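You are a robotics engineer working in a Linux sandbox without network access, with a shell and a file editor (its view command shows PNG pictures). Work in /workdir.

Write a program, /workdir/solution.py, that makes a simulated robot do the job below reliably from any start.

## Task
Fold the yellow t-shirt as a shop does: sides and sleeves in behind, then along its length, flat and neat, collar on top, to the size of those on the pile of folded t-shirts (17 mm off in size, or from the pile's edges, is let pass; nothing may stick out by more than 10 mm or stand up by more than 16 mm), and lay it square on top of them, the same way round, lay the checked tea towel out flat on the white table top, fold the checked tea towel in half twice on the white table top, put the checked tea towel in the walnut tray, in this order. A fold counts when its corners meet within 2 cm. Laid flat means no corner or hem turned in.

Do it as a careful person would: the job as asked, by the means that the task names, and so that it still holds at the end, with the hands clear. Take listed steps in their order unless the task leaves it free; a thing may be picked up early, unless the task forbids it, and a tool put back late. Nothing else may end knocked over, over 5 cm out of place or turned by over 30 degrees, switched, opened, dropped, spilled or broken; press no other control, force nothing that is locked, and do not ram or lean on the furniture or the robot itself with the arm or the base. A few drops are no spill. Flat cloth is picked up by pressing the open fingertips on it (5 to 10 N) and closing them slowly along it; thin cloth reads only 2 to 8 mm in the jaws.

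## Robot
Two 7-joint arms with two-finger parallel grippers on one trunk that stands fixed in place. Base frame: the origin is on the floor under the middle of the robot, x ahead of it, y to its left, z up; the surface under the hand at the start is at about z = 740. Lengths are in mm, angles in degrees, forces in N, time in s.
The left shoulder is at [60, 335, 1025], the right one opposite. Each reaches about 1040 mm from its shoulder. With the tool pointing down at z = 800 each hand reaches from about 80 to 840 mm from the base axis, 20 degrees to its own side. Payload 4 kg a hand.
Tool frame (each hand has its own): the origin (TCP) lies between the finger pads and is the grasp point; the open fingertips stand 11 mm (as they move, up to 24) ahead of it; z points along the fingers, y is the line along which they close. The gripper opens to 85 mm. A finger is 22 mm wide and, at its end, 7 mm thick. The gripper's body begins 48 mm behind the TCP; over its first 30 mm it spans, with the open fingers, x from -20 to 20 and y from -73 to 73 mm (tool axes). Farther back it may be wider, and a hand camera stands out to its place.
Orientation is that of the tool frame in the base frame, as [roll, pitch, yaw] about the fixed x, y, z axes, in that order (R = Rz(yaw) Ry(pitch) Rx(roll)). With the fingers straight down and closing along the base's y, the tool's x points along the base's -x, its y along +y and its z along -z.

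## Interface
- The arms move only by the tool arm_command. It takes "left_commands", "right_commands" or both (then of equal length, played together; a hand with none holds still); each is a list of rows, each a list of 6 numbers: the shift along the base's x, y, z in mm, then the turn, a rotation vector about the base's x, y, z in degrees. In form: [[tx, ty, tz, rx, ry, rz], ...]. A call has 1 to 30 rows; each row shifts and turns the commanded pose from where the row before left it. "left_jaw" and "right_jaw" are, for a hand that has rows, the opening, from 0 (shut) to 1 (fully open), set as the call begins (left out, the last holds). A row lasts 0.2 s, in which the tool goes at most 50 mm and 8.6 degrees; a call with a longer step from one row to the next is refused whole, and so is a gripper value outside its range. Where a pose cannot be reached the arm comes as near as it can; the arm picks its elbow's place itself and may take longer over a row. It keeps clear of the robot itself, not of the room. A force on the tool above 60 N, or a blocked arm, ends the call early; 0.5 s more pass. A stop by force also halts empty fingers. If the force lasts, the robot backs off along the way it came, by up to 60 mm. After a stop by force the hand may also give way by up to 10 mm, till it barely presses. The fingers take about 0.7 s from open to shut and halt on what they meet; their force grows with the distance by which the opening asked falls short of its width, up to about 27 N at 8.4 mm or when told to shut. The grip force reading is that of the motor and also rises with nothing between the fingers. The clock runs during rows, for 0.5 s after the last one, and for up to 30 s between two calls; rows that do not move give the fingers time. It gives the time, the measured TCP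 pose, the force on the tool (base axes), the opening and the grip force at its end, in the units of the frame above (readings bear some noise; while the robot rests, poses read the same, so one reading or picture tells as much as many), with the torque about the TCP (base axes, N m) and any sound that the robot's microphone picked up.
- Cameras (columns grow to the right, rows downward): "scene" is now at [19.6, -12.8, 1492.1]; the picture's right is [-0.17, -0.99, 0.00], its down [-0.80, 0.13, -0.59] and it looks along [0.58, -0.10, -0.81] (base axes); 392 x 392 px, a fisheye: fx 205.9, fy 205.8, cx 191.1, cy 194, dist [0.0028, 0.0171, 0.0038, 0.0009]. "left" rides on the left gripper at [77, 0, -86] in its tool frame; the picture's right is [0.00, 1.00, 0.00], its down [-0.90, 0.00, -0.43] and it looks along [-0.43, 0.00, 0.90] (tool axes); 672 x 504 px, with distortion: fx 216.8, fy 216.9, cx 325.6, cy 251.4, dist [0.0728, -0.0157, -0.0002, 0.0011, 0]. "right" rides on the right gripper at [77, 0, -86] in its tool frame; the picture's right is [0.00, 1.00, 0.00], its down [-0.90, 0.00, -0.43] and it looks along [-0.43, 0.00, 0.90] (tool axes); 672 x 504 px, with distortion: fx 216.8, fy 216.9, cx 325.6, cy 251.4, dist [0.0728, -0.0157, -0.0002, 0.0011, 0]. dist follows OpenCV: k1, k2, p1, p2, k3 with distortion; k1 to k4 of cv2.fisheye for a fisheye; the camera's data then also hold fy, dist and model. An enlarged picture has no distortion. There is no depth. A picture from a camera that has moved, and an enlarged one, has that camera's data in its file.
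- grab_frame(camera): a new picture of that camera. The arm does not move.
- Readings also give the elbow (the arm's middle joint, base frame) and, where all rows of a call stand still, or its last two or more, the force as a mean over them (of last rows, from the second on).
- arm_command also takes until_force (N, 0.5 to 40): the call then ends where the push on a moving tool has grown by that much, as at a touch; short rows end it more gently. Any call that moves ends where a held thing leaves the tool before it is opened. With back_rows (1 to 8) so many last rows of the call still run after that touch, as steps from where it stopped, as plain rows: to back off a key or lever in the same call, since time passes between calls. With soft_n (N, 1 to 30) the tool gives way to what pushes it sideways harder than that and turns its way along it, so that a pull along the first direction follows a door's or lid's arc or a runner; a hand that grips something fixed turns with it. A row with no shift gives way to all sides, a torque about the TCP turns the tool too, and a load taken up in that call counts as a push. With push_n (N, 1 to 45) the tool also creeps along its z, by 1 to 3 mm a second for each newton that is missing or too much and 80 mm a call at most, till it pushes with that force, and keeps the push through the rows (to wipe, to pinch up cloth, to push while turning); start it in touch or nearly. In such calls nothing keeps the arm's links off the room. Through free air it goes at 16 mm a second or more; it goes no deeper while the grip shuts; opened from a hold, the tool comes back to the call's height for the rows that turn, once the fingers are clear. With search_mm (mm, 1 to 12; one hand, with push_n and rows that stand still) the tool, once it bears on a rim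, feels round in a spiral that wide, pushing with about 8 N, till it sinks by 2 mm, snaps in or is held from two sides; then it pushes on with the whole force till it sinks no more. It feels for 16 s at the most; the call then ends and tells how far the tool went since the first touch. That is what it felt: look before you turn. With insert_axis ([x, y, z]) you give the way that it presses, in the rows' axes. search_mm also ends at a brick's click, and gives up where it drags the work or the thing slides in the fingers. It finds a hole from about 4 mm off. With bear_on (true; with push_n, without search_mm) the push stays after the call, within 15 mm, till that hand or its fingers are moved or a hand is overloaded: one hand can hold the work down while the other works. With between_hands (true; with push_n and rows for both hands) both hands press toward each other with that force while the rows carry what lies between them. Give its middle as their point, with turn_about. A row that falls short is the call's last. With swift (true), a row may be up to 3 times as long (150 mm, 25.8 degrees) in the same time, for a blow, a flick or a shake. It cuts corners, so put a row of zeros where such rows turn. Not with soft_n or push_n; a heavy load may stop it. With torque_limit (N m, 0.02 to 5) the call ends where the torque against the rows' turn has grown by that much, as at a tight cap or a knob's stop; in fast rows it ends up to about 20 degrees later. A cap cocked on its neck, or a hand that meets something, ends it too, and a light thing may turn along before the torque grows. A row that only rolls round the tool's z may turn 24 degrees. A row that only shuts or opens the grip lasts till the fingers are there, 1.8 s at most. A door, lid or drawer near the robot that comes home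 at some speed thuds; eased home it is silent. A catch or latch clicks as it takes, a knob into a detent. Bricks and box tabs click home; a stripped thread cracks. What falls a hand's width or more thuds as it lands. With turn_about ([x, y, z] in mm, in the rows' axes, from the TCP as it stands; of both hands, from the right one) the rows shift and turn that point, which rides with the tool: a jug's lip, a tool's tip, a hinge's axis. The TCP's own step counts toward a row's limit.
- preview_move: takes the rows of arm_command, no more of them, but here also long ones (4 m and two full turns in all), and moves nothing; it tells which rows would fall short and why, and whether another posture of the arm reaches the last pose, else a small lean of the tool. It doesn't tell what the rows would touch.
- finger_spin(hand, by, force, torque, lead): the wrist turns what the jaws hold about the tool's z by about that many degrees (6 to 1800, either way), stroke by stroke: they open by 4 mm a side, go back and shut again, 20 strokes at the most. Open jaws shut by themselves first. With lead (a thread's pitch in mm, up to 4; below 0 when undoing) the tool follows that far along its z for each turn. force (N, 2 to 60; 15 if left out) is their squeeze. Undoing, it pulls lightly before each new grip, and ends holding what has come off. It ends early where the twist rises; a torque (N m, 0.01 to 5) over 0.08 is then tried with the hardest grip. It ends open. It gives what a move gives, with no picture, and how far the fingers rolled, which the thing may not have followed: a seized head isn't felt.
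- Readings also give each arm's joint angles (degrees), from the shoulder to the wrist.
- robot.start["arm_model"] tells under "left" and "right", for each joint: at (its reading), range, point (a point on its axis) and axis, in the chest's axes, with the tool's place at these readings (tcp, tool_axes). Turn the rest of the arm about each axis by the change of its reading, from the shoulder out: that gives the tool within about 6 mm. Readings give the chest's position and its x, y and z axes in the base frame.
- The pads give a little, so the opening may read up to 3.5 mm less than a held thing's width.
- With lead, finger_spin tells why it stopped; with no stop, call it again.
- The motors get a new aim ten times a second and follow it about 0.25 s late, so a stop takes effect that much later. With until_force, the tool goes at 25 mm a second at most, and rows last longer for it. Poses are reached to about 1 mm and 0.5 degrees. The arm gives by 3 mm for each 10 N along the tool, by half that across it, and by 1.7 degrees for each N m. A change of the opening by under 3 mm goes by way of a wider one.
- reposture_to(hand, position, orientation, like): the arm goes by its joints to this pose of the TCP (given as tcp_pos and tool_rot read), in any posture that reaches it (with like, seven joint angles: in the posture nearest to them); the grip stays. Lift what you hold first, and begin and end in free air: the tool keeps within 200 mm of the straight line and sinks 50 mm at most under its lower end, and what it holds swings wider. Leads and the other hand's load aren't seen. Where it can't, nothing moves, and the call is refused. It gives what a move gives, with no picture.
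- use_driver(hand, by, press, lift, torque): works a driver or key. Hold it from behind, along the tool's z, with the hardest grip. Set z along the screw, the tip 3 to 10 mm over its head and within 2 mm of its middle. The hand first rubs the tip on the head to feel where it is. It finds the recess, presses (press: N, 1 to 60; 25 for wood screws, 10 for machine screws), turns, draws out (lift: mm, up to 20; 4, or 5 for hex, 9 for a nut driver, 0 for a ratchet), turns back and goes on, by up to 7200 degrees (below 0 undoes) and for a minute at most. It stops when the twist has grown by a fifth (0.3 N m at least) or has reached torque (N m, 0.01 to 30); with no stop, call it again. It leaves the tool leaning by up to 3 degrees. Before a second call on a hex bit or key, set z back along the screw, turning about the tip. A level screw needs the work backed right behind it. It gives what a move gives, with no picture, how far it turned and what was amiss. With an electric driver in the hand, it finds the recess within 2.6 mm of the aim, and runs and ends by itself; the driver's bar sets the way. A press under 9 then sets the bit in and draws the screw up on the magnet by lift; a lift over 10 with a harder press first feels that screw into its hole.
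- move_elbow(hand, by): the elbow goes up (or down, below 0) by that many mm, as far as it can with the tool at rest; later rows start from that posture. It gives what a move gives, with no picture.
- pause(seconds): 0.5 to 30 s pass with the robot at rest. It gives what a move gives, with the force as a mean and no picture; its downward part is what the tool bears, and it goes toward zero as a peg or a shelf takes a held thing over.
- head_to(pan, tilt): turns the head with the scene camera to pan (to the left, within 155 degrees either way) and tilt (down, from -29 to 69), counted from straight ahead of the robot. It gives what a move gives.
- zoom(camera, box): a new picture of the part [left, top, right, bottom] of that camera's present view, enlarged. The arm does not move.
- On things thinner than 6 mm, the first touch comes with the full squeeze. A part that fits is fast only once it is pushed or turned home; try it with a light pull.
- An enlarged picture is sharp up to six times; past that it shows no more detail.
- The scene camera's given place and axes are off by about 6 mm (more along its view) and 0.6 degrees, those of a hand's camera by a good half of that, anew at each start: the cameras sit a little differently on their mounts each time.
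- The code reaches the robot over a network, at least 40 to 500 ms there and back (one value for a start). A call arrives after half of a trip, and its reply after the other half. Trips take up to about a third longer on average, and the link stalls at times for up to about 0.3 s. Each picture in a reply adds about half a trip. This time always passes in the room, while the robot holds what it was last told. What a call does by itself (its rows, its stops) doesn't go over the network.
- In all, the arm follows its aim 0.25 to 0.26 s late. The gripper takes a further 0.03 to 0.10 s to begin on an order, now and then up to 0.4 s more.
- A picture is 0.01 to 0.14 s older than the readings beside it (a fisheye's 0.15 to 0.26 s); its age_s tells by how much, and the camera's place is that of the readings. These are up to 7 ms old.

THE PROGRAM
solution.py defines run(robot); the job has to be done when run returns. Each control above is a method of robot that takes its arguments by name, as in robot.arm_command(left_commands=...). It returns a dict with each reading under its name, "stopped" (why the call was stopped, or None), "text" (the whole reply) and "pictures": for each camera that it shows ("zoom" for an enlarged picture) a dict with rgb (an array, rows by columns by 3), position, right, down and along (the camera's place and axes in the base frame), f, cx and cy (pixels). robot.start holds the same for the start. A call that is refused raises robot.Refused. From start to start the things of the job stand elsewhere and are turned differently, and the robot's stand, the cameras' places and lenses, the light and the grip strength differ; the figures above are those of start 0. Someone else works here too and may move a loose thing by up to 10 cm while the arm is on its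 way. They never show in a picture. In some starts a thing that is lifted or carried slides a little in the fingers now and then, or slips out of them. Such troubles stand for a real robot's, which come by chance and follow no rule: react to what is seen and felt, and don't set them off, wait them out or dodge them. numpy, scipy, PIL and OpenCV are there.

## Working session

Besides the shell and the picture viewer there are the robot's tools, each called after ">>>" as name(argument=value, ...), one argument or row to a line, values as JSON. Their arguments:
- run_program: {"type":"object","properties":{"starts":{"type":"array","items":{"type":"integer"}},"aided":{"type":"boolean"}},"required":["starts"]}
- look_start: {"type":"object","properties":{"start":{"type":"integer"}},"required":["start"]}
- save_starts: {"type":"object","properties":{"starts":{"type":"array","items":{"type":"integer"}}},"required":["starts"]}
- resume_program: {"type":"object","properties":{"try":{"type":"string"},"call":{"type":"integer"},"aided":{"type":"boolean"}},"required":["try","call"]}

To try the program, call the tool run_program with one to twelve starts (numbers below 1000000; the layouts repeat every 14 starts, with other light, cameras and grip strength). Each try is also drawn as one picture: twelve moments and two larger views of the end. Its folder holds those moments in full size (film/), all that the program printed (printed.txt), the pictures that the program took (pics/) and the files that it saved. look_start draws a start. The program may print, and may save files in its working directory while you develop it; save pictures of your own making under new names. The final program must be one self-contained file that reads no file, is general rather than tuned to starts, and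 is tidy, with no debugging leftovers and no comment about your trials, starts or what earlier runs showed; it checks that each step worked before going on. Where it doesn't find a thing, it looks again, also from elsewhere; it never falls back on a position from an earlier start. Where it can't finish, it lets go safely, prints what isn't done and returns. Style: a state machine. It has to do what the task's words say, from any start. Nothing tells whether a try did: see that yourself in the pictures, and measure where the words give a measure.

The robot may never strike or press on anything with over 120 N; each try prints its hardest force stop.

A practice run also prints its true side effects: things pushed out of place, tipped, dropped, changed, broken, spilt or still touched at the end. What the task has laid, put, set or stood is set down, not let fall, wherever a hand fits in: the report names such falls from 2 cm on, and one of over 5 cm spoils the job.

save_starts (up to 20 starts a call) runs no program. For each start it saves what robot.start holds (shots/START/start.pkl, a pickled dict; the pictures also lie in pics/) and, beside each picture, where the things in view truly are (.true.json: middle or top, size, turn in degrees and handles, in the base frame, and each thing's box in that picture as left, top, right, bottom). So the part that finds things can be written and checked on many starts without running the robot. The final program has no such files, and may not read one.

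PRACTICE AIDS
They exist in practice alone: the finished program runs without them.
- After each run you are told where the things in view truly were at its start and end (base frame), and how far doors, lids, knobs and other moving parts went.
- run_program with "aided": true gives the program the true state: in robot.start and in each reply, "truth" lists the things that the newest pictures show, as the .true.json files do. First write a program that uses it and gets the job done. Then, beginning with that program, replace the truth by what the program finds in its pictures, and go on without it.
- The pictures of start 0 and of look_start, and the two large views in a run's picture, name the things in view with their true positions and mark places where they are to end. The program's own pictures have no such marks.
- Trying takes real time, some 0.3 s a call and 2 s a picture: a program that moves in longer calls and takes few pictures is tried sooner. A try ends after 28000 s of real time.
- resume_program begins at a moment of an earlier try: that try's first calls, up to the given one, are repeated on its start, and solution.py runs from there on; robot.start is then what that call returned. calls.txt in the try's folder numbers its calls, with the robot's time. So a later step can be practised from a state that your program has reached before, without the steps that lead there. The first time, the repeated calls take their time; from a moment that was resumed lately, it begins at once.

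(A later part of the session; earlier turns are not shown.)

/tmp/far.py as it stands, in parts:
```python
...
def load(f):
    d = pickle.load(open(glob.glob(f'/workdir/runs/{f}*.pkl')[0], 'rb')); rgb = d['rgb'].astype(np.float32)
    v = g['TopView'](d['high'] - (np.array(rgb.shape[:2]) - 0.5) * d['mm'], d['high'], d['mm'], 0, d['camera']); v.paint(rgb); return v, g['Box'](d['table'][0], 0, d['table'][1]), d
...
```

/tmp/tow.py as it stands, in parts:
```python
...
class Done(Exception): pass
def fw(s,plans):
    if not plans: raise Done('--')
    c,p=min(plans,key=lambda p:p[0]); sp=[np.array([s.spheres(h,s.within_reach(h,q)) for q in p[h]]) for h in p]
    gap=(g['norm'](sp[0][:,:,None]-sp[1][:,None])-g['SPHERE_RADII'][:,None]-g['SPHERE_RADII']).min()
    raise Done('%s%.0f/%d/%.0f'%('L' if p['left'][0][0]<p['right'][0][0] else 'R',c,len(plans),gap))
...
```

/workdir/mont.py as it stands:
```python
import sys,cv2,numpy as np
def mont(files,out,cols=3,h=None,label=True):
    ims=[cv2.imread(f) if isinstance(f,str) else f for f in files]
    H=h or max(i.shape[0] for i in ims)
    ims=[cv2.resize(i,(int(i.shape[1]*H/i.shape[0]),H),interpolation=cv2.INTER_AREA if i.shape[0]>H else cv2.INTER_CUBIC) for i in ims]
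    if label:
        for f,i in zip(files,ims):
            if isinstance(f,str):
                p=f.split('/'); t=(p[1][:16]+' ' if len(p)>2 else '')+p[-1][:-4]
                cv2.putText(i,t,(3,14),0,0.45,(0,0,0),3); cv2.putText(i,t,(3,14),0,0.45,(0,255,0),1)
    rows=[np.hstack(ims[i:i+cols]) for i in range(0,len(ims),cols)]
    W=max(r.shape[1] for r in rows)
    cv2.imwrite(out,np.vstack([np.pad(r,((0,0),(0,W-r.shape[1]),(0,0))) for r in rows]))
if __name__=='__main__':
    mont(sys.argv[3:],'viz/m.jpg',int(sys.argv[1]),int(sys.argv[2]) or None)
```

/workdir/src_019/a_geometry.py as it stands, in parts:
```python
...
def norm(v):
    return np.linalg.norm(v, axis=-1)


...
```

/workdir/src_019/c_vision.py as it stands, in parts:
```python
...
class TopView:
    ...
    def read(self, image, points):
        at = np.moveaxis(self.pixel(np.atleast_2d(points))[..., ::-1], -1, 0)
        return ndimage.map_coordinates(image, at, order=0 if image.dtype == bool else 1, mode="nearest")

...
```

```bash
cd /workdir; for s in 151 153; do grep -E "^RES spread.*sides" runs/019_start$s/log.txt | awk -v s=$s '{$1="";$2="";$4=""; gsub(", ",","); print s,$0}' | sed 's/  */ /g; s/ sides//' | grep -E "vis 9[3-9]" | cut -c1-125; done; grep -A2 -E "arm_command" runs/020_start67/log.txt | grep -E "^      l" | grep -oE "w[0-9.]+ g[0-9]+" | sed -n 1,200p | grep -E "^w[0-5]\." | tr '\n' ' '; for s in 140 141 143 144 145 150 151; do echo; echo $s; awk '/STATE fold_onto/{f=1} /STATE check_shirt/{exit} f' runs/019_start$s/log.txt | grep -E "preview|NOTE strip|NOTE pile" | cut -c1-150 | uniq -f 5 | head -5;  awk '/STATE fold_onto/{f=1} /STATE check_shirt/{exit} f' runs/019_start$s/log.txt | grep -A2 "jaw': 0.0" | sed -n 2,3p; done
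```

```text
151 p22 0.95 top 25 [-20,-27,-39,-28] z [11,9,12,1] D 58 vis 93 [-27,-22,-24,-30] [12,14,3,19] D 47
151 p24 0.97 top 23 [-18,-30,-12,-13] z [11,8,12,2] D 32 vis 95 [-25,-20,-10,-16] [12,15,-5,10] D 26
151 p25 0.94 top 15 [-16,-35,-4,-3] z [6,1,-10,1] D 37 vis 93 [-32,-21,-6,-10] [6,10,-2,2] D 30
151 p26 0.95 top 14 [-15,-26,-2,-8] z [7,1,7,4] D 27 vis 94 [-10,-8,-26,-19] [-5,-1,14,9] D 17
151 p27 0.96 top 14 [-15,-25,-3,-10] z [7,1,7,4] D 27 vis 94 [-12,-6,-24,-18] [-5,0,11,10] D 19
151 p28 0.96 top 22 [-15,-33,-2,-7] z [7,17,5,-6] D 45 vis 95 [-7,-8,-17,-24] [-6,1,8,14] D 30
151 p29 0.95 top 22 [-14,-34,-2,-18] z [1,17,5,-5] D 34 vis 94 [-22,-8,-19,-23] [1,-3,9,15] D 14
151 p30 0.97 top 15 [-15,-24,2,-10] z [1,1,6,3] D 32 vis 95 [-18,-3,-22,-19] [1,1,8,10] D 18
151 p31 0.97 top 15 [-15,-26,0,-10] z [1,1,6,-6] D 27 vis 95 [-14,-7,-22,-21] [3,1,7,11] D 12
151 p32 0.96 top 15 [-16,-26,0,-13] z [1,1,6,-15] D 28 vis 95 [-13,-11,-22,-20] [4,2,7,11] D 12
151 p33 0.95 top 15 [-15,-29,1,-8] z [1,4,7,3] D 22 vis 94 [-18,-5,-20,-21] [0,1,7,3] D 8
151 p35 0.94 top 21 [-27,-33,-4,-45] z [1,12,6,4] D -2 vis 94 [-29,-3,-29,-20] [12,0,2,19] D -1
151 p36 0.95 top 17 [-15,-37,-4,-13] z [1,4,6,4] D 25 vis 93 [-19,-5,-36,-16] [10,-2,1,10] D 17
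151 p37 0.95 top 16 [-13,-36,-4,-10] z [1,4,6,4] D 9 vis 94 [-16,-5,-34,-16] [7,3,0,12] D 3
151 p38 0.95 top 17 [-11,-28,-23,-2] z [1,4,3,1] D 24 vis 94 [-37,-17,2,-35] [0,27,5,6] D 34
153 p27 0.95 top 26 [-60,-38,-17,-44] z [1,1,1,1] D -17 vis 93 [-28,-15,-19,-41] [7,6,16,19] D 0
153 p28 0.94 top 15 [-20,-42,-5,-23] z [15,1,1,1] D 16 vis 93 [-32,-9,-17,-17] [9,4,-1,5] D -11
153 p29 0.96 top 13 [-18,-54,-5,-7] z [10,1,1,1] D 38 vis 94 [-7,-18,-38,-10] [-2,5,13,6] D -24
153 p30 0.97 top 12 [-20,-44,-5,-8] z [12,1,1,1] D 26 vis 96 [-4,-22,-27,-10] [0,4,15,5] D -12
153 p32 0.95 top 22 [-30,-74,-4,-11] z [12,3,1,1] D 65 vis 94 [-14,-15,-60,-8] [5,20,18,-1] D -30
w0.0 g21 w0.0 g22 w0.0 g22 w3.0 g11 w3.8 g1 w2.4 g30 w2.4 g29 w2.4 g30 w2.4 g30 w2.4 g30 w2.4 g30 w0.0 g22 w0.0 g22 w0.0 g22 w0.0 g22 w0.0 g22 w0.0 g22 w0.0 g22 w0.0 g22 w0.0 g22 w0.0 g22 w0.0 g21 w0.0 g21 w0.0 g22 w0.0 g22 w0.0 g22 w0.0 g22 w0.0 g22 w0.0 g22 w0.0 g22 w0.0 g22 w0.0 g22 w0.0 g22 w0.0 g22 w0.0 g22 w2.2 g30 w2.2 g30 w2.2 g30 w0.0 g24 w0.0 g25 w0.0 g24 w0.0 g25 w0.0 g24 w0.0 g25 w0.0 g24 w0.0 g24 w1.4 g30 w1.4 g30 w0.0 g24 w0.0 g24 w0.0 g24 w0.0 g24 w4.2 g29 w3.5 g30 w3.9 g30 
140
145 preview_move real 2.2 (1515) left hand would fall short: row 11, 12, 13 (row 11: the arm would meet the other arm; short by 46.0 mm and 5.0 degree
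147 preview_move real 1.6 (1518) left hand would fall short: row 11, 12, 13 (row 11: the arm would meet the other arm; short by 49.0 mm and 5.0 degree
148 preview_move real 1.6 (1520) left hand would fall short: row 11, 12, 13 (row 11: the arm would meet the other arm; short by 39.0 mm and 5.0 degree
149 preview_move real 1.7 (1521) left hand would fall short: row 11, 12, 13 (row 11: the arm would meet the other arm; short by 48.0 mm and 5.0 degree
150 preview_move real 2.0 (1523) left hand would fall short: row 11, 12, 13 (row 11: the arm would meet the other arm; short by 41.0 mm and 5.0 degree
      l [565.2, 156.3, 769.4] F[-0.8, -0.9, 7.8] w5.9 g11 q[2, 63, -35, 67, 29, 74, -26]
      r [414.6, 164.6, 768.2] F[-0.1, 0.9, 6.5] w4.0 g23 q[58, 54, -7, 77, 27, 47, -90]

141
148 preview_move real 1.8 (1641) left hand would fall short: row 11, 12, 13 (row 11: the arm would meet the other arm; short by 55.0 mm and 7.0 degree
149 preview_move real 1.6 (1643) left hand would fall short: row 11, 12, 13 (row 11: the arm would meet the other arm; short by 57.0 mm and 7.0 degree
150 preview_move real 1.8 (1644) left hand would fall short: row 11, 12, 13 (row 11: the arm would meet the other arm; short by 50.0 mm and 6.0 degree
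151 preview_move real 1.8 (1646) left hand would fall short: row 11, 12, 13 (row 11: the arm would meet the other arm; short by 59.0 mm and 7.0 degree
152 preview_move real 1.6 (1648) left hand would fall short: row 11, 12, 13 (row 11: the arm would meet the other arm; short by 50.0 mm and 6.0 degree
      l [559.1, 154.5, 768.7] F[1.1, -2.5, 6.9] w7.3 g5 q[6, 70, -29, 50, 19, 90, -23]
      r [407.8, 159.4, 767.9] F[0.9, 0.3, 7.2] w4.7 g18 q[59, 52, -4, 83, 25, 40, -81]

143
146 preview_move real 2.0 (1695) left hand would fall short: row 11, 12, 13 (row 11: the arm would meet the other arm; short by 38.0 mm and 6.0 degree
148 preview_move real 3.0 (1700) left hand would fall short: row 11, 12, 13 (row 11: the arm would meet the other arm; short by 45.0 mm and 6.0 degree
149 preview_move real 1.7 (1702) left hand would fall short: row 11, 12, 13 (row 11: the arm would meet the other arm; short by 39.0 mm and 6.0 degree
150 preview_move real 1.6 (1703) left hand would fall short: row 11, 12, 13 (row 11: the arm would meet the other arm; short by 45.0 mm and 6.0 degree
151 preview_move real 1.6 (1705) left hand would fall short: row 11, 12, 13 (row 11: the arm would meet the other arm; short by 46.0 mm and 6.0 degree
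      l [568.0, 153.7, 769.2] F[0.4, -1.7, 7.6] w4.8 g44 q[5, 72, -35, 46, 24, 93, -23]
      r [410.2, 164.0, 768.8] F[-0.4, 1.2, 7.3] w6.6 g10 q[55, 53, -11, 81, 32, 44, -85]

144
151 preview_move real 2.6 (1439) left hand would fall short: row 10, 11, 12, 13 (row 10: the arm would meet the other arm; short by 6.0 mm and 1.0 deg
152 preview_move real 2.2 (1442) left hand would fall short: row 10, 11, 12, 13 (row 10: the arm would meet the other arm; short by 8.0 mm and 1.0 deg
154 preview_move real 2.1 (1446) left hand would fall short: row 10, 11, 12, 13 (row 10: the arm would meet the other arm; short by 11.0 mm and 2.0 de
155 preview_move real 1.9 (1447) left hand would fall short: row 10, 11, 12, 13 (row 10: the arm would meet the other arm; short by 5.0 mm and 1.0 deg
156 preview_move real 2.1 (1450) left hand would fall short: row 10, 11, 12, 13 (row 10: the arm would meet the other arm; short by 6.0 mm and 1.0 deg
      l [561.4, 137.5, 769.3] F[-0.3, -0.7, 8.9] w7.1 g17 q[10, 68, -18, 50, 8, 88, -22]
      r [401.1, 143.5, 769.4] F[-0.5, 1.1, 7.2] w7.2 g18 q[59, 51, -4, 84, 25, 42, -86]

145
144 preview_move real 1.1 (1471) every row is in reach
      l [588.7, 159.1, 769.0] F[-0.6, -1.3, 8.7] w5.8 g30 q[5, 62, -22, 62, 14, 72, -31]
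      r [443.2, 145.8, 768.8] F[-0.5, 0.7, 8.5] w5.5 g24 q[54, 53, -7, 80, 29, 43, -82]

150
158 preview_move real 2.0 (1664) left hand would fall short: row 10, 11, 12, 13 (row 10: the arm would meet the other arm; short by 17.0 mm and 3.0 de
159 preview_move real 1.9 (1666) left hand would fall short: row 10, 11, 12, 13 (row 10: the arm would meet the other arm; short by 18.0 mm and 3.0 de
161 preview_move real 1.5 (1669) left hand would fall short: row 10, 11, 12, 13 (row 10: the arm would meet the other arm; short by 17.0 mm and 3.0 de
162 preview_move real 1.6 (1670) left hand would fall short: row 10, 11, 12, 13 (row 10: the arm would meet the other arm; short by 15.0 mm and 3.0 de
163 preview_move real 1.8 (1672) left hand would fall short: row 10, 11, 12, 13 (row 10: the arm would meet the other arm; short by 14.0 mm and 2.0 de

151
140 preview_move real 1.9 (1659) left hand would fall short: row 11, 12, 13 (row 11: the arm would meet the other arm; short by 37.0 mm and 6.0 degree
141 preview_move real 1.8 (1661) left hand would fall short: row 11, 12, 13 (row 11: the arm would meet the other arm; short by 39.0 mm and 5.0 degree
142 preview_move real 1.6 (1663) left hand would fall short: row 11, 12, 13 (row 11: the arm would meet the other arm; short by 37.0 mm and 6.0 degree
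143 preview_move real 2.0 (1665) left hand would fall short: row 11, 12, 13 (row 11: the arm would meet the other arm; short by 33.0 mm and 5.0 degree
144 preview_move real 1.5 (1666) left hand would fall short: row 11, 12, 13 (row 11: the arm would meet the other arm; short by 31.0 mm and 4.0 degree
      l [558.8, 152.9, 768.2] F[0.3, -0.7, 9.0] w6.2 g6 q[6, 71, -32, 50, 22, 91, -23]
      r [404.6, 160.0, 768.9] F[0.7, 1.0, 6.8] w6.3 g33 q[55, 53, -12, 80, 33, 46, -91]
```

```bash
cat /tmp/tow.py; cd /workdir; grep -h "preview" runs/01[6-9]*/log.txt runs/01[01]*/log.txt | grep "fall short" | sed 's/^[0-9]* preview_move real [0-9.]* ([0-9]*) //' | sed -E 's/[0-9.]+/N/g' | cut -c1-200 | sort | uniq -c | sort -rn | head -12
```

```text
import sys, os, numpy as np, itertools
sys.path.insert(0,'/workdir/dev'); from fake import Fake
os.makedirs('/tmp/fake_start0',exist_ok=True); os.chdir('/tmp/fake_start0')
g={'__name__':'s'}; exec(''.join(open(f'/workdir/src/{f}').read() for f in sorted(os.listdir('/workdir/src')) if f.endswith('.py')),g)
F=g['Frame']; J=g['Job'](Fake(0)); B=J.bench; B.pile_height=42
class Done(Exception): pass
def fw(s,plans):
    if not plans: raise Done('--')
    c,p=min(plans,key=lambda p:p[0]); sp=[np.array([s.spheres(h,s.within_reach(h,q)) for q in p[h]]) for h in p]
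    gap=(g['norm'](sp[0][:,:,None]-sp[1][:,None])-g['SPHERE_RADII'][:,None]-g['SPHERE_RADII']).min()
    raise Done('%s%.0f/%d/%.0f'%('L' if p['left'][0][0]<p['right'][0][0] else 'R',c,len(plans),gap))
g['Arms'].first_workable=fw
for w in (170,185):
  J.shirt=type('S',(),{'crossing':lambda s,*a:(-w/2,w/2)})()
  for y in (-170,):
    o=[]
    for x,a in itertools.product((470,500,540),(86,92,100)):
        B.pile=g['Box']((x,y),a,(223,182)); s=B.pile.moved(346); J.shirt_frame=g['Box'](s.origin,a-3,(439,190))
        try: J.fold_onto_pile()
        except Done as e: o.append(str(e))
    print(w,y,*o)
     91 left hand would fall short: row N, N, N (row N: the arm would meet the other arm; short by N mm and N degrees; another posture of the arm reaches the last pose)
     82 left hand would fall short: row N, N, N, N (row N: the arm would meet the other arm; short by N mm and N degrees; another posture of the arm reaches the last pose)
     10 left hand would fall short: row N (row N: the arm would meet the other arm; short by N mm and N degrees; another posture of the arm reaches the last pose)
      8 right hand would fall short: row N (row N: the arm would meet the other arm; short by N mm and N degrees; another posture of the arm reaches the last pose)
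      6 left hand would fall short: row N, N (row N: the arm would meet the other arm; short by N mm and N degrees; another posture of the arm reaches the last pose)
      1 right hand would fall short: row N, N (row N: the arm would meet the other arm; short by N mm and N degrees; another posture of the arm reaches the last pose)
      1 right hand would fall short: row N (row N: the arm would meet the robot's body; short by N mm and N degrees; another posture of the arm reaches the last pose)
      1 left hand would fall short: row N, N, N (row N: the arm would meet the other arm; short by N mm and N degrees; no clear posture reaches the last pose from here; it does with the tool turned by [-N, N,
```

```bash
cd /workdir; for s in 143 150 151; do grep -E "NOTE strip|NOTE pile \[" runs/019_start$s/log.txt | head -2 | tr '\n' ' '; echo; awk '/STATE fold_onto/{f=1} /STATE check_shirt/{exit} f' runs/019_start$s/log.txt | grep -E "preview" | sed -E 's/.*\) (left|right) hand.*\(row ([0-9]+):.*short by ([0-9]+).*/\1\2:\3/; s/.*every row.*/OK/' | tr '\n' ' '; echo; done; python3 - <<'E'
s=open('/tmp/tow.py').read()
a=s.index('def fw'); b=s.index("g['Arms'].first_workable=fw")
s=s[:a]+'''def fw(s,plans):
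    ranked=sorted(plans,key=lambda p:p[0]); o=''
    for k in 'LR':
        idx=[i for i,(c,p) in enumerate(ranked) if (p['left'][0][0]<p['right'][0][0])==(k=='L')]
        o+=k+('%.0f/%d@%d'%(ranked[idx[0]][0],len(idx),idx[0]) if idx else '-')
    raise Done(o)
'''+s[b:]
s=s.replace('(-170,)','(-140,-170,-190)').replace('(170,185)','(180,195)').replace('(86,92,100)','(86,100)')
open('/tmp/tow.py','w').write(s)
E
python3 /tmp/tow.py
```

```text
NOTE strip [480, 173] 89 [437, 199] [185, 186] 11 2 NOTE pile [1, 1] 2 
left11:38 left11:38 left11:45 left11:39 left11:45 left11:46 left11:50 left13:7 left14:27 left11:62 left11:31 left11:30 left11:37 left11:31 left11:37 left11:38 left11:46 OK OK 
NOTE strip [478, 159] 88 [440, 198] [181, 189] 6 3 NOTE pile [-1, -4] 3 
left10:17 left10:18 left10:18 left10:17 left10:15 left10:14 left10:28 left10:24 left10:23 left11:48 left10:17 left10:18 left10:18 left10:15 left10:15 left10:13 left10:8 left10:24 left10:23 left10:26 left10:15 left10:17 left10:17 left10:14 left10:14 left10:11 left10:26 left10:23 left11:60 left11:46 left10:15 left10:14 left10:18 left10:15 left10:8 left10:13 left10:26 left10:24 left11:60 left11:47 left10:15 left10:17 left10:18 left10:15 left10:14 left10:13 left10:27 left10:23 left11:61 left11:49 left10:15 left10:18 left10:15 left10:17 left10:6 left10:17 left10:8 left10:23 left10:18 left10:20 
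NOTE strip [482, 173] 89 [435, 194] [177, 186] 3 5 NOTE pile [0, 2] 2 
left11:37 left11:39 left11:37 left11:33 left11:31 left11:38 left11:49 left11:27 left13:10 left11:62 left11:37 left11:33 left11:38 left11:37 left11:30 left11:31 left11:47 left11:26 left11:50 left11:60 left11:33 left11:31 left11:38 left11:37 left11:29 left11:30 left11:46 left11:25 left11:50 left11:59 left11:33 left11:31 left11:38 left11:37 left11:29 left11:30 left11:46 left11:25 left11:50 left11:59 left11:29 left11:29 left11:31 left11:30 left11:29 left11:27 left11:39 left11:19 left11:48 OK OK 
180 -140 L86/72@0R89/33@4 L59/110@3R56/172@0 L77/78@0R84/59@2 L62/123@6R58/214@0 L90/65@31R77/96@0 L78/55@76R61/258@0
180 -170 L57/182@0R87/38@116 L42/216@0R62/171@94 L63/231@0R82/74@79 L51/247@0R60/193@20 L76/228@0R76/128@1 L66/170@3R64/252@0
180 -190 L49/279@0R85/14@229 L36/330@0R63/171@161 L59/287@0R81/61@131 L46/265@0R59/193@38 L73/282@0R76/110@6 L65/155@0R66/251@1
195 -140 L64/87@0R85/59@16 L59/110@27R48/252@0 L67/152@0R80/98@21 L59/156@15R51/270@0 L78/110@4R72/95@0 L67/100@28R57/274@0
195 -170 L50/300@0R83/66@222 L41/261@0R54/206@70 L59/291@0R78/107@99 L46/291@0R53/252@13 L72/275@0R73/131@2 L66/170@18R57/282@0
195 -190 L44/338@0R83/81@274 L34/338@0R57/200@127 L55/295@0R77/81@132 L42/280@0R54/252@29 L69/280@0R74/125@10 L66/180@12R58/286@0
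```

```bash
cd /workdir; cat dev/p.py; python3 dev/p.py runs/019_* 2>&1 | cut -c1-250; python3 mont.py 4 330 runs/019_*/v*check_shirt_top.jpg
```

```text
import sys, glob, pickle, numpy as np, re
for d in sys.argv[1:]:
    L = open(d + '/log.txt').read()
    v = re.search(r'VARIANT (.{0,40})', L); out = [d[5:], v.group(1) if v and '{' not in v.group(1) else '']
    fs = sorted(glob.glob(d + '/v*_check_shirt_shirt.pkl')) + sorted(glob.glob(d + '/v*_return_pile_shirt.pkl'))[-1:]
    for m in re.findall(r'NOTE strip \[.*?\] \S+ (.*)', L)[-1:]: out.append('strip ' + m.replace(', ', ','))
    for f in fs:
        A = pickle.load(open(f, 'rb'))['all']
        if not A: continue
        s = A['yellow t-shirt']; p = A['folded blue t-shirt']
        a = np.radians(p['yaw']); R = np.array([[np.cos(a), np.sin(a)], [-np.sin(a), np.cos(a)]])
        if 'return' in f: out.append('end top %d' % (s['top_z'] - 782)); continue
        loc = lambda q: (np.array(q)[..., :2] - p['centre'][:2]) @ R.T
        c = loc(s['corners']); c = c[np.argsort(c[:, 1])]; lo = c[:2][np.argsort(c[:2, 0])]; hi = c[2:][np.argsort(c[2:, 0])]
        r = lambda x: np.round(x).astype(int).tolist()
        out.append(f"\n   crease x{r(lo[:,0])} y{r(lo[:,1])} sh x{r(hi[:,0])} y{r(hi[:,1])} neck {r(loc(s['neck']))} hem y{r(loc(s['own_corners'])[:2,1])} top {s['top_z']-782:.0f}".replace(', ', ','))
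    out += ['vis ' + m.replace(', ', ',') for m in re.findall(r'NOTE packet (.*)', L)]
    print(*out)
019_start140 70 10 strip [438,194] [183,187] 4 4 
   crease x[-83,98] y[-111,-112] sh x[-100,103] y[93,98] neck [-5,106] hem y[84,59] top 30 end top 29 vis [10,2] [[-5,7],[-2,12]] 5 1
019_start141 85 16 strip [438,195] [181,182] 6 6 
   crease x[-94,93] y[-104,-114] sh x[-91,113] y[95,93] neck [8,109] hem y[65,63] top 32 end top 31 vis [10,7] [[4,1],[1,18]] 3 3
019_start142 100 10 strip [434,195] [188,186] 4 5 
   crease x[-92,94] y[-107,-107] sh x[-103,113] y[90,89] neck [-1,105] hem y[82,65] top 33 end top 33 vis [8,4] [[0,6],[2,19]] 3 4
019_start143 70 16 strip [438,199] [186,186] 11 2 
   crease x[-88,100] y[-115,-109] sh x[-102,104] y[86,101] neck [-6,109] hem y[72,66] top 30 end top 30 vis [12,3] [[3,14],[4,11]] 5 4
019_start144 85 10 strip [437,198] [181,191] 2 3 
   crease x[-91,97] y[-112,-112] sh x[-102,94] y[95,99] neck [-6,108] hem y[75,66] top 29 end top 29 vis [10,7] [[-3,3],[2,12]] 5 2
019_start145 100 16 strip [438,194] [175,186] 3 5 
   crease x[-88,97] y[-114,-119] sh x[-102,99] y[86,96] neck [1,104] hem y[70,55] top 27 end top 27 vis [7,10] [[-7,3],[4,14]] 4 4
019_start146 70 10 strip [440,199] [182,190] 4 5 
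   crease x[-81,97] y[-109,-111] sh x[-99,97] y[92,103] neck [-3,108] hem y[88,73] top 27 end top 27 vis [12,1] [[-8,7],[6,13]] 5 2
019_start147 85 16 strip [439,192] [186,181] 5 4 
   crease x[-84,92] y[-113,-122] sh x[-86,110] y[96,95] neck [1,105] hem y[84,61] top 27 end top 27 vis [8,11] [[-6,-13],[5,15]] 3 4
019_start149 70 16 strip [436,197] [182,185] 6 3 
   crease x[-93,92] y[-116,-114] sh x[-105,99] y[89,98] neck [-9,106] hem y[71,71] top 31 end top 31 vis [10,6] [[-5,7],[3,13]] 3 2
019_start150 85 10 strip [440,198] [181,189] 6 3
019_start151 100 16 strip [435,194] [177,187] 2 5 
   crease x[-89,95] y[-116,-116] sh x[-95,101] y[92,100] neck [-9,106] hem y[66,43] top 29 end top 29 vis [10,9] [[-6,2],[6,8]] 4 4
019_start153 85 16 strip [438,192] [178,179] 4 10 
   crease x[-82,93] y[-115,-112] sh x[-95,103] y[88,98] neck [3,106] hem y[77,65] top 31 end top 31 vis [9,9] [[0,-6],[-5,10]] 6 3
```

View /workdir/viz/m.jpg

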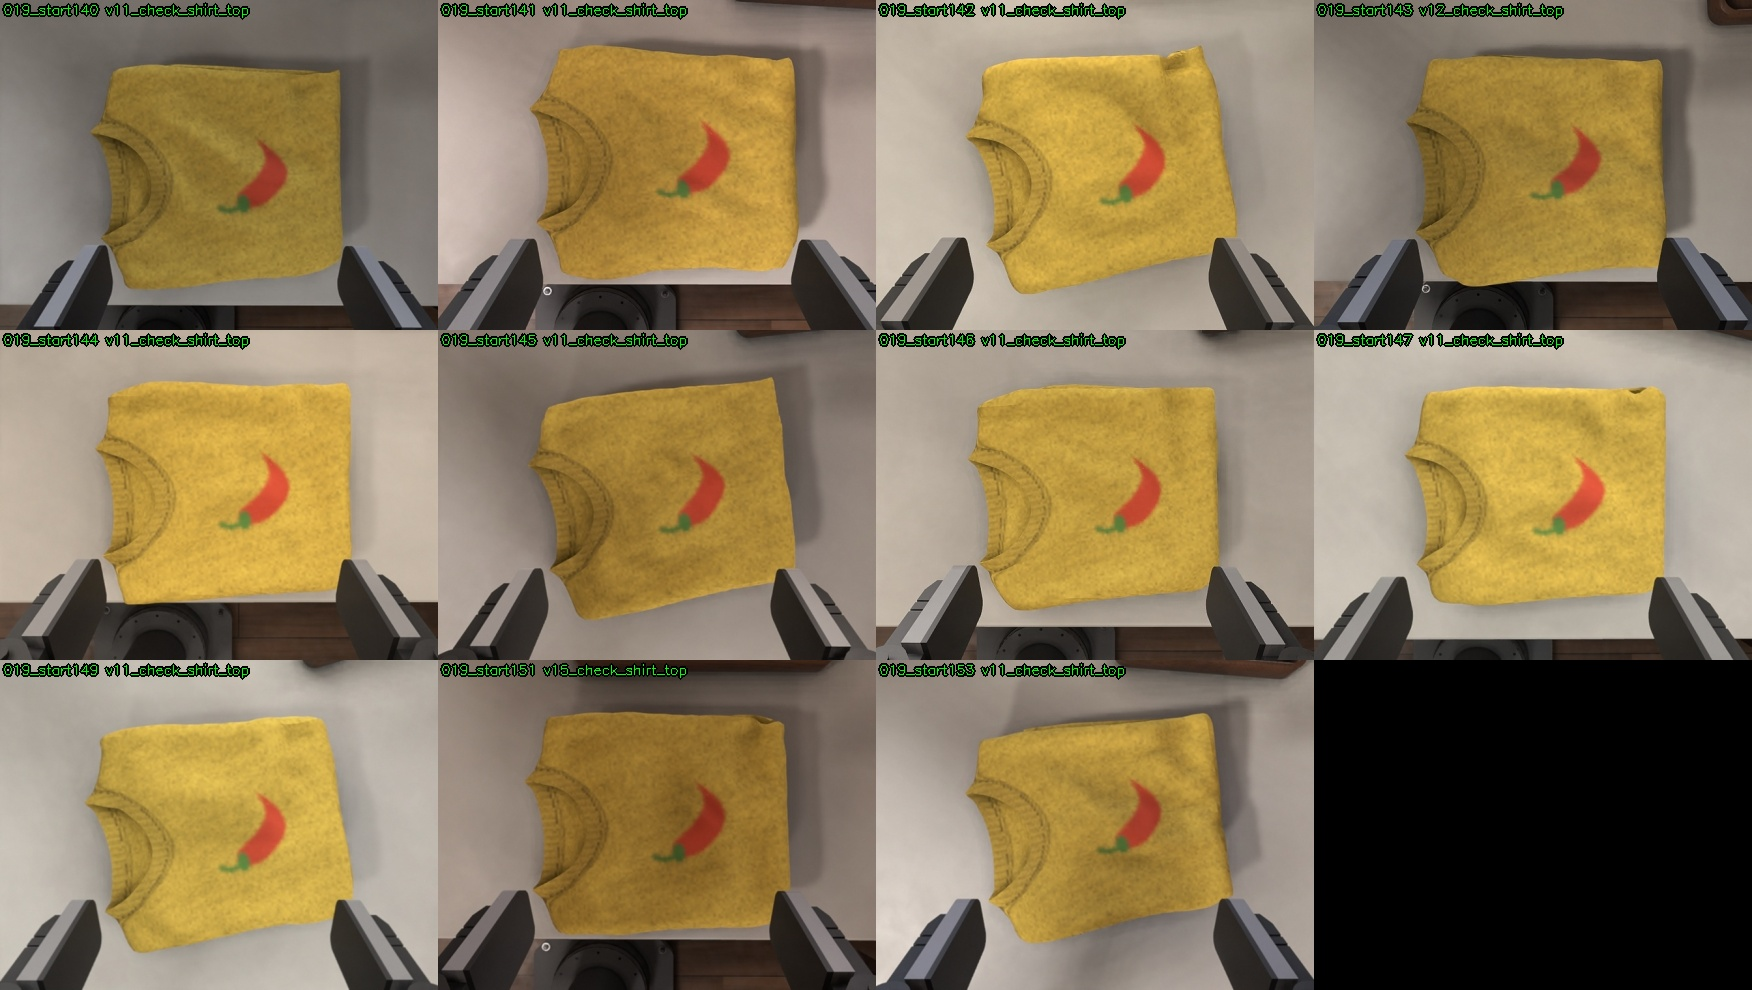

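```bash
cd /workdir; cat > dev/st.py <<'E'
# plane-sweep stereo of the packet from the head view and the hand view
import sys, glob, json, pickle, re, numpy as np, cv2
from scipy import ndimage
tiles = []
for d in sys.argv[1:]:
    hand = sorted(glob.glob(d + '/c*_right.png') + glob.glob(d + '/c*_left.png'))[0]; n = int(re.search(r'/c(\d+)_', hand).group(1))
    scene = [f for f in sorted(glob.glob(d + '/c*_scene.png')) if int(re.search(r'/c(\d+)_', f).group(1)) < n][-1]
    P = pickle.load(open(sorted(glob.glob(d + '/v*_check_shirt_shirt.pkl'))[0], 'rb')); c = np.array(P['pile'][0])
    xy = c + 150 - np.moveaxis(np.indices((300, 300)), 0, -1)
    def warp(f, z, sh=(0, 0)):
        J, im = f; pts = np.dstack([xy + sh, np.full((300, 300), z)]) - J['position']
        s = pts @ np.array([J['right'], J['down'], J['along']]).T; px = (s[..., :2] / s[..., 2:] * J['f'] + [J['cx'], J['cy']]).astype(np.float32)
        return cv2.remap(im, px, None, cv2.INTER_LINEAR)
    A, B = [(json.load(open(f[:-3] + 'json')), cv2.GaussianBlur(cv2.imread(f).astype(np.float32), (0, 0), 0.7)) for f in (scene, hand)]
    def hp(im):
        g = im[..., 1]; g = cv2.GaussianBlur(g, (0, 0), 0.7) - cv2.GaussianBlur(g, (0, 0), 3); return g / np.sqrt(cv2.GaussianBlur(g * g, (0, 0), 6) + 1e-3)
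    zs = np.arange(780, 835, 1.0); b = [hp(warp(B, z)) for z in zs]; col = warp(B, 803); m = ndimage.binary_erosion(col[..., 2] > 1.6 * col[..., 0], iterations=7)
    base = np.array(A[0]['position'][:2]) - c; side = np.array([-base[1], base[0]]) / np.linalg.norm(base)
    best = None
    for s in np.arange(-20, 21, 1.0):
        v = np.array([cv2.GaussianBlur(hp(warp(A, z, s * side)) * bb, (0, 0), 7) for z, bb in zip(zs[::2], b[::2])]).max(0)[m].mean()
        if best is None or v > best[0]: best = (v, s)
    vol = np.max([[cv2.GaussianBlur(hp(warp(A, z, (best[1] + e) * side)) * bb, (0, 0), 6) for z, bb in zip(zs, b)] for e in (-1, 0, 1)], axis=0)
    h = ndimage.median_filter(zs[vol.argmax(0)], 9); h -= np.median(h[m])
    print(d, 'ncc %.2f' % best[0], 'pct 2,10,90,98', np.percentile(h[m], [2, 10, 90, 98]))
    t = cv2.applyColorMap(np.clip(128 + h * 8, 0, 255).astype(np.uint8), cv2.COLORMAP_JET) * m[..., None]
    tiles.append(np.vstack([t, col.astype(np.uint8)]))
cv2.imwrite('/workdir/viz/m.jpg', np.hstack(tiles))
E
python3 dev/st.py runs/019_start14{0,1,2,4,6,9}
```

```text
runs/019_start140 ncc 0.51 pct 2,10,90,98 [-29. -18.   6.   8.]
runs/019_start141 ncc 0.31 pct 2,10,90,98 [-13. -13.  17.  40.]
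runs/019_start142 ncc 0.46 pct 2,10,90,98 [-24. -19.   6.  24.]
runs/019_start144 ncc 0.37 pct 2,10,90,98 [-6. -6. 16. 48.]
runs/019_start146 ncc 0.52 pct 2,10,90,98 [-30. -13.   6.  22.]
runs/019_start149 ncc 0.45 pct 2,10,90,98 [-27. -25.  11.  27.]
```

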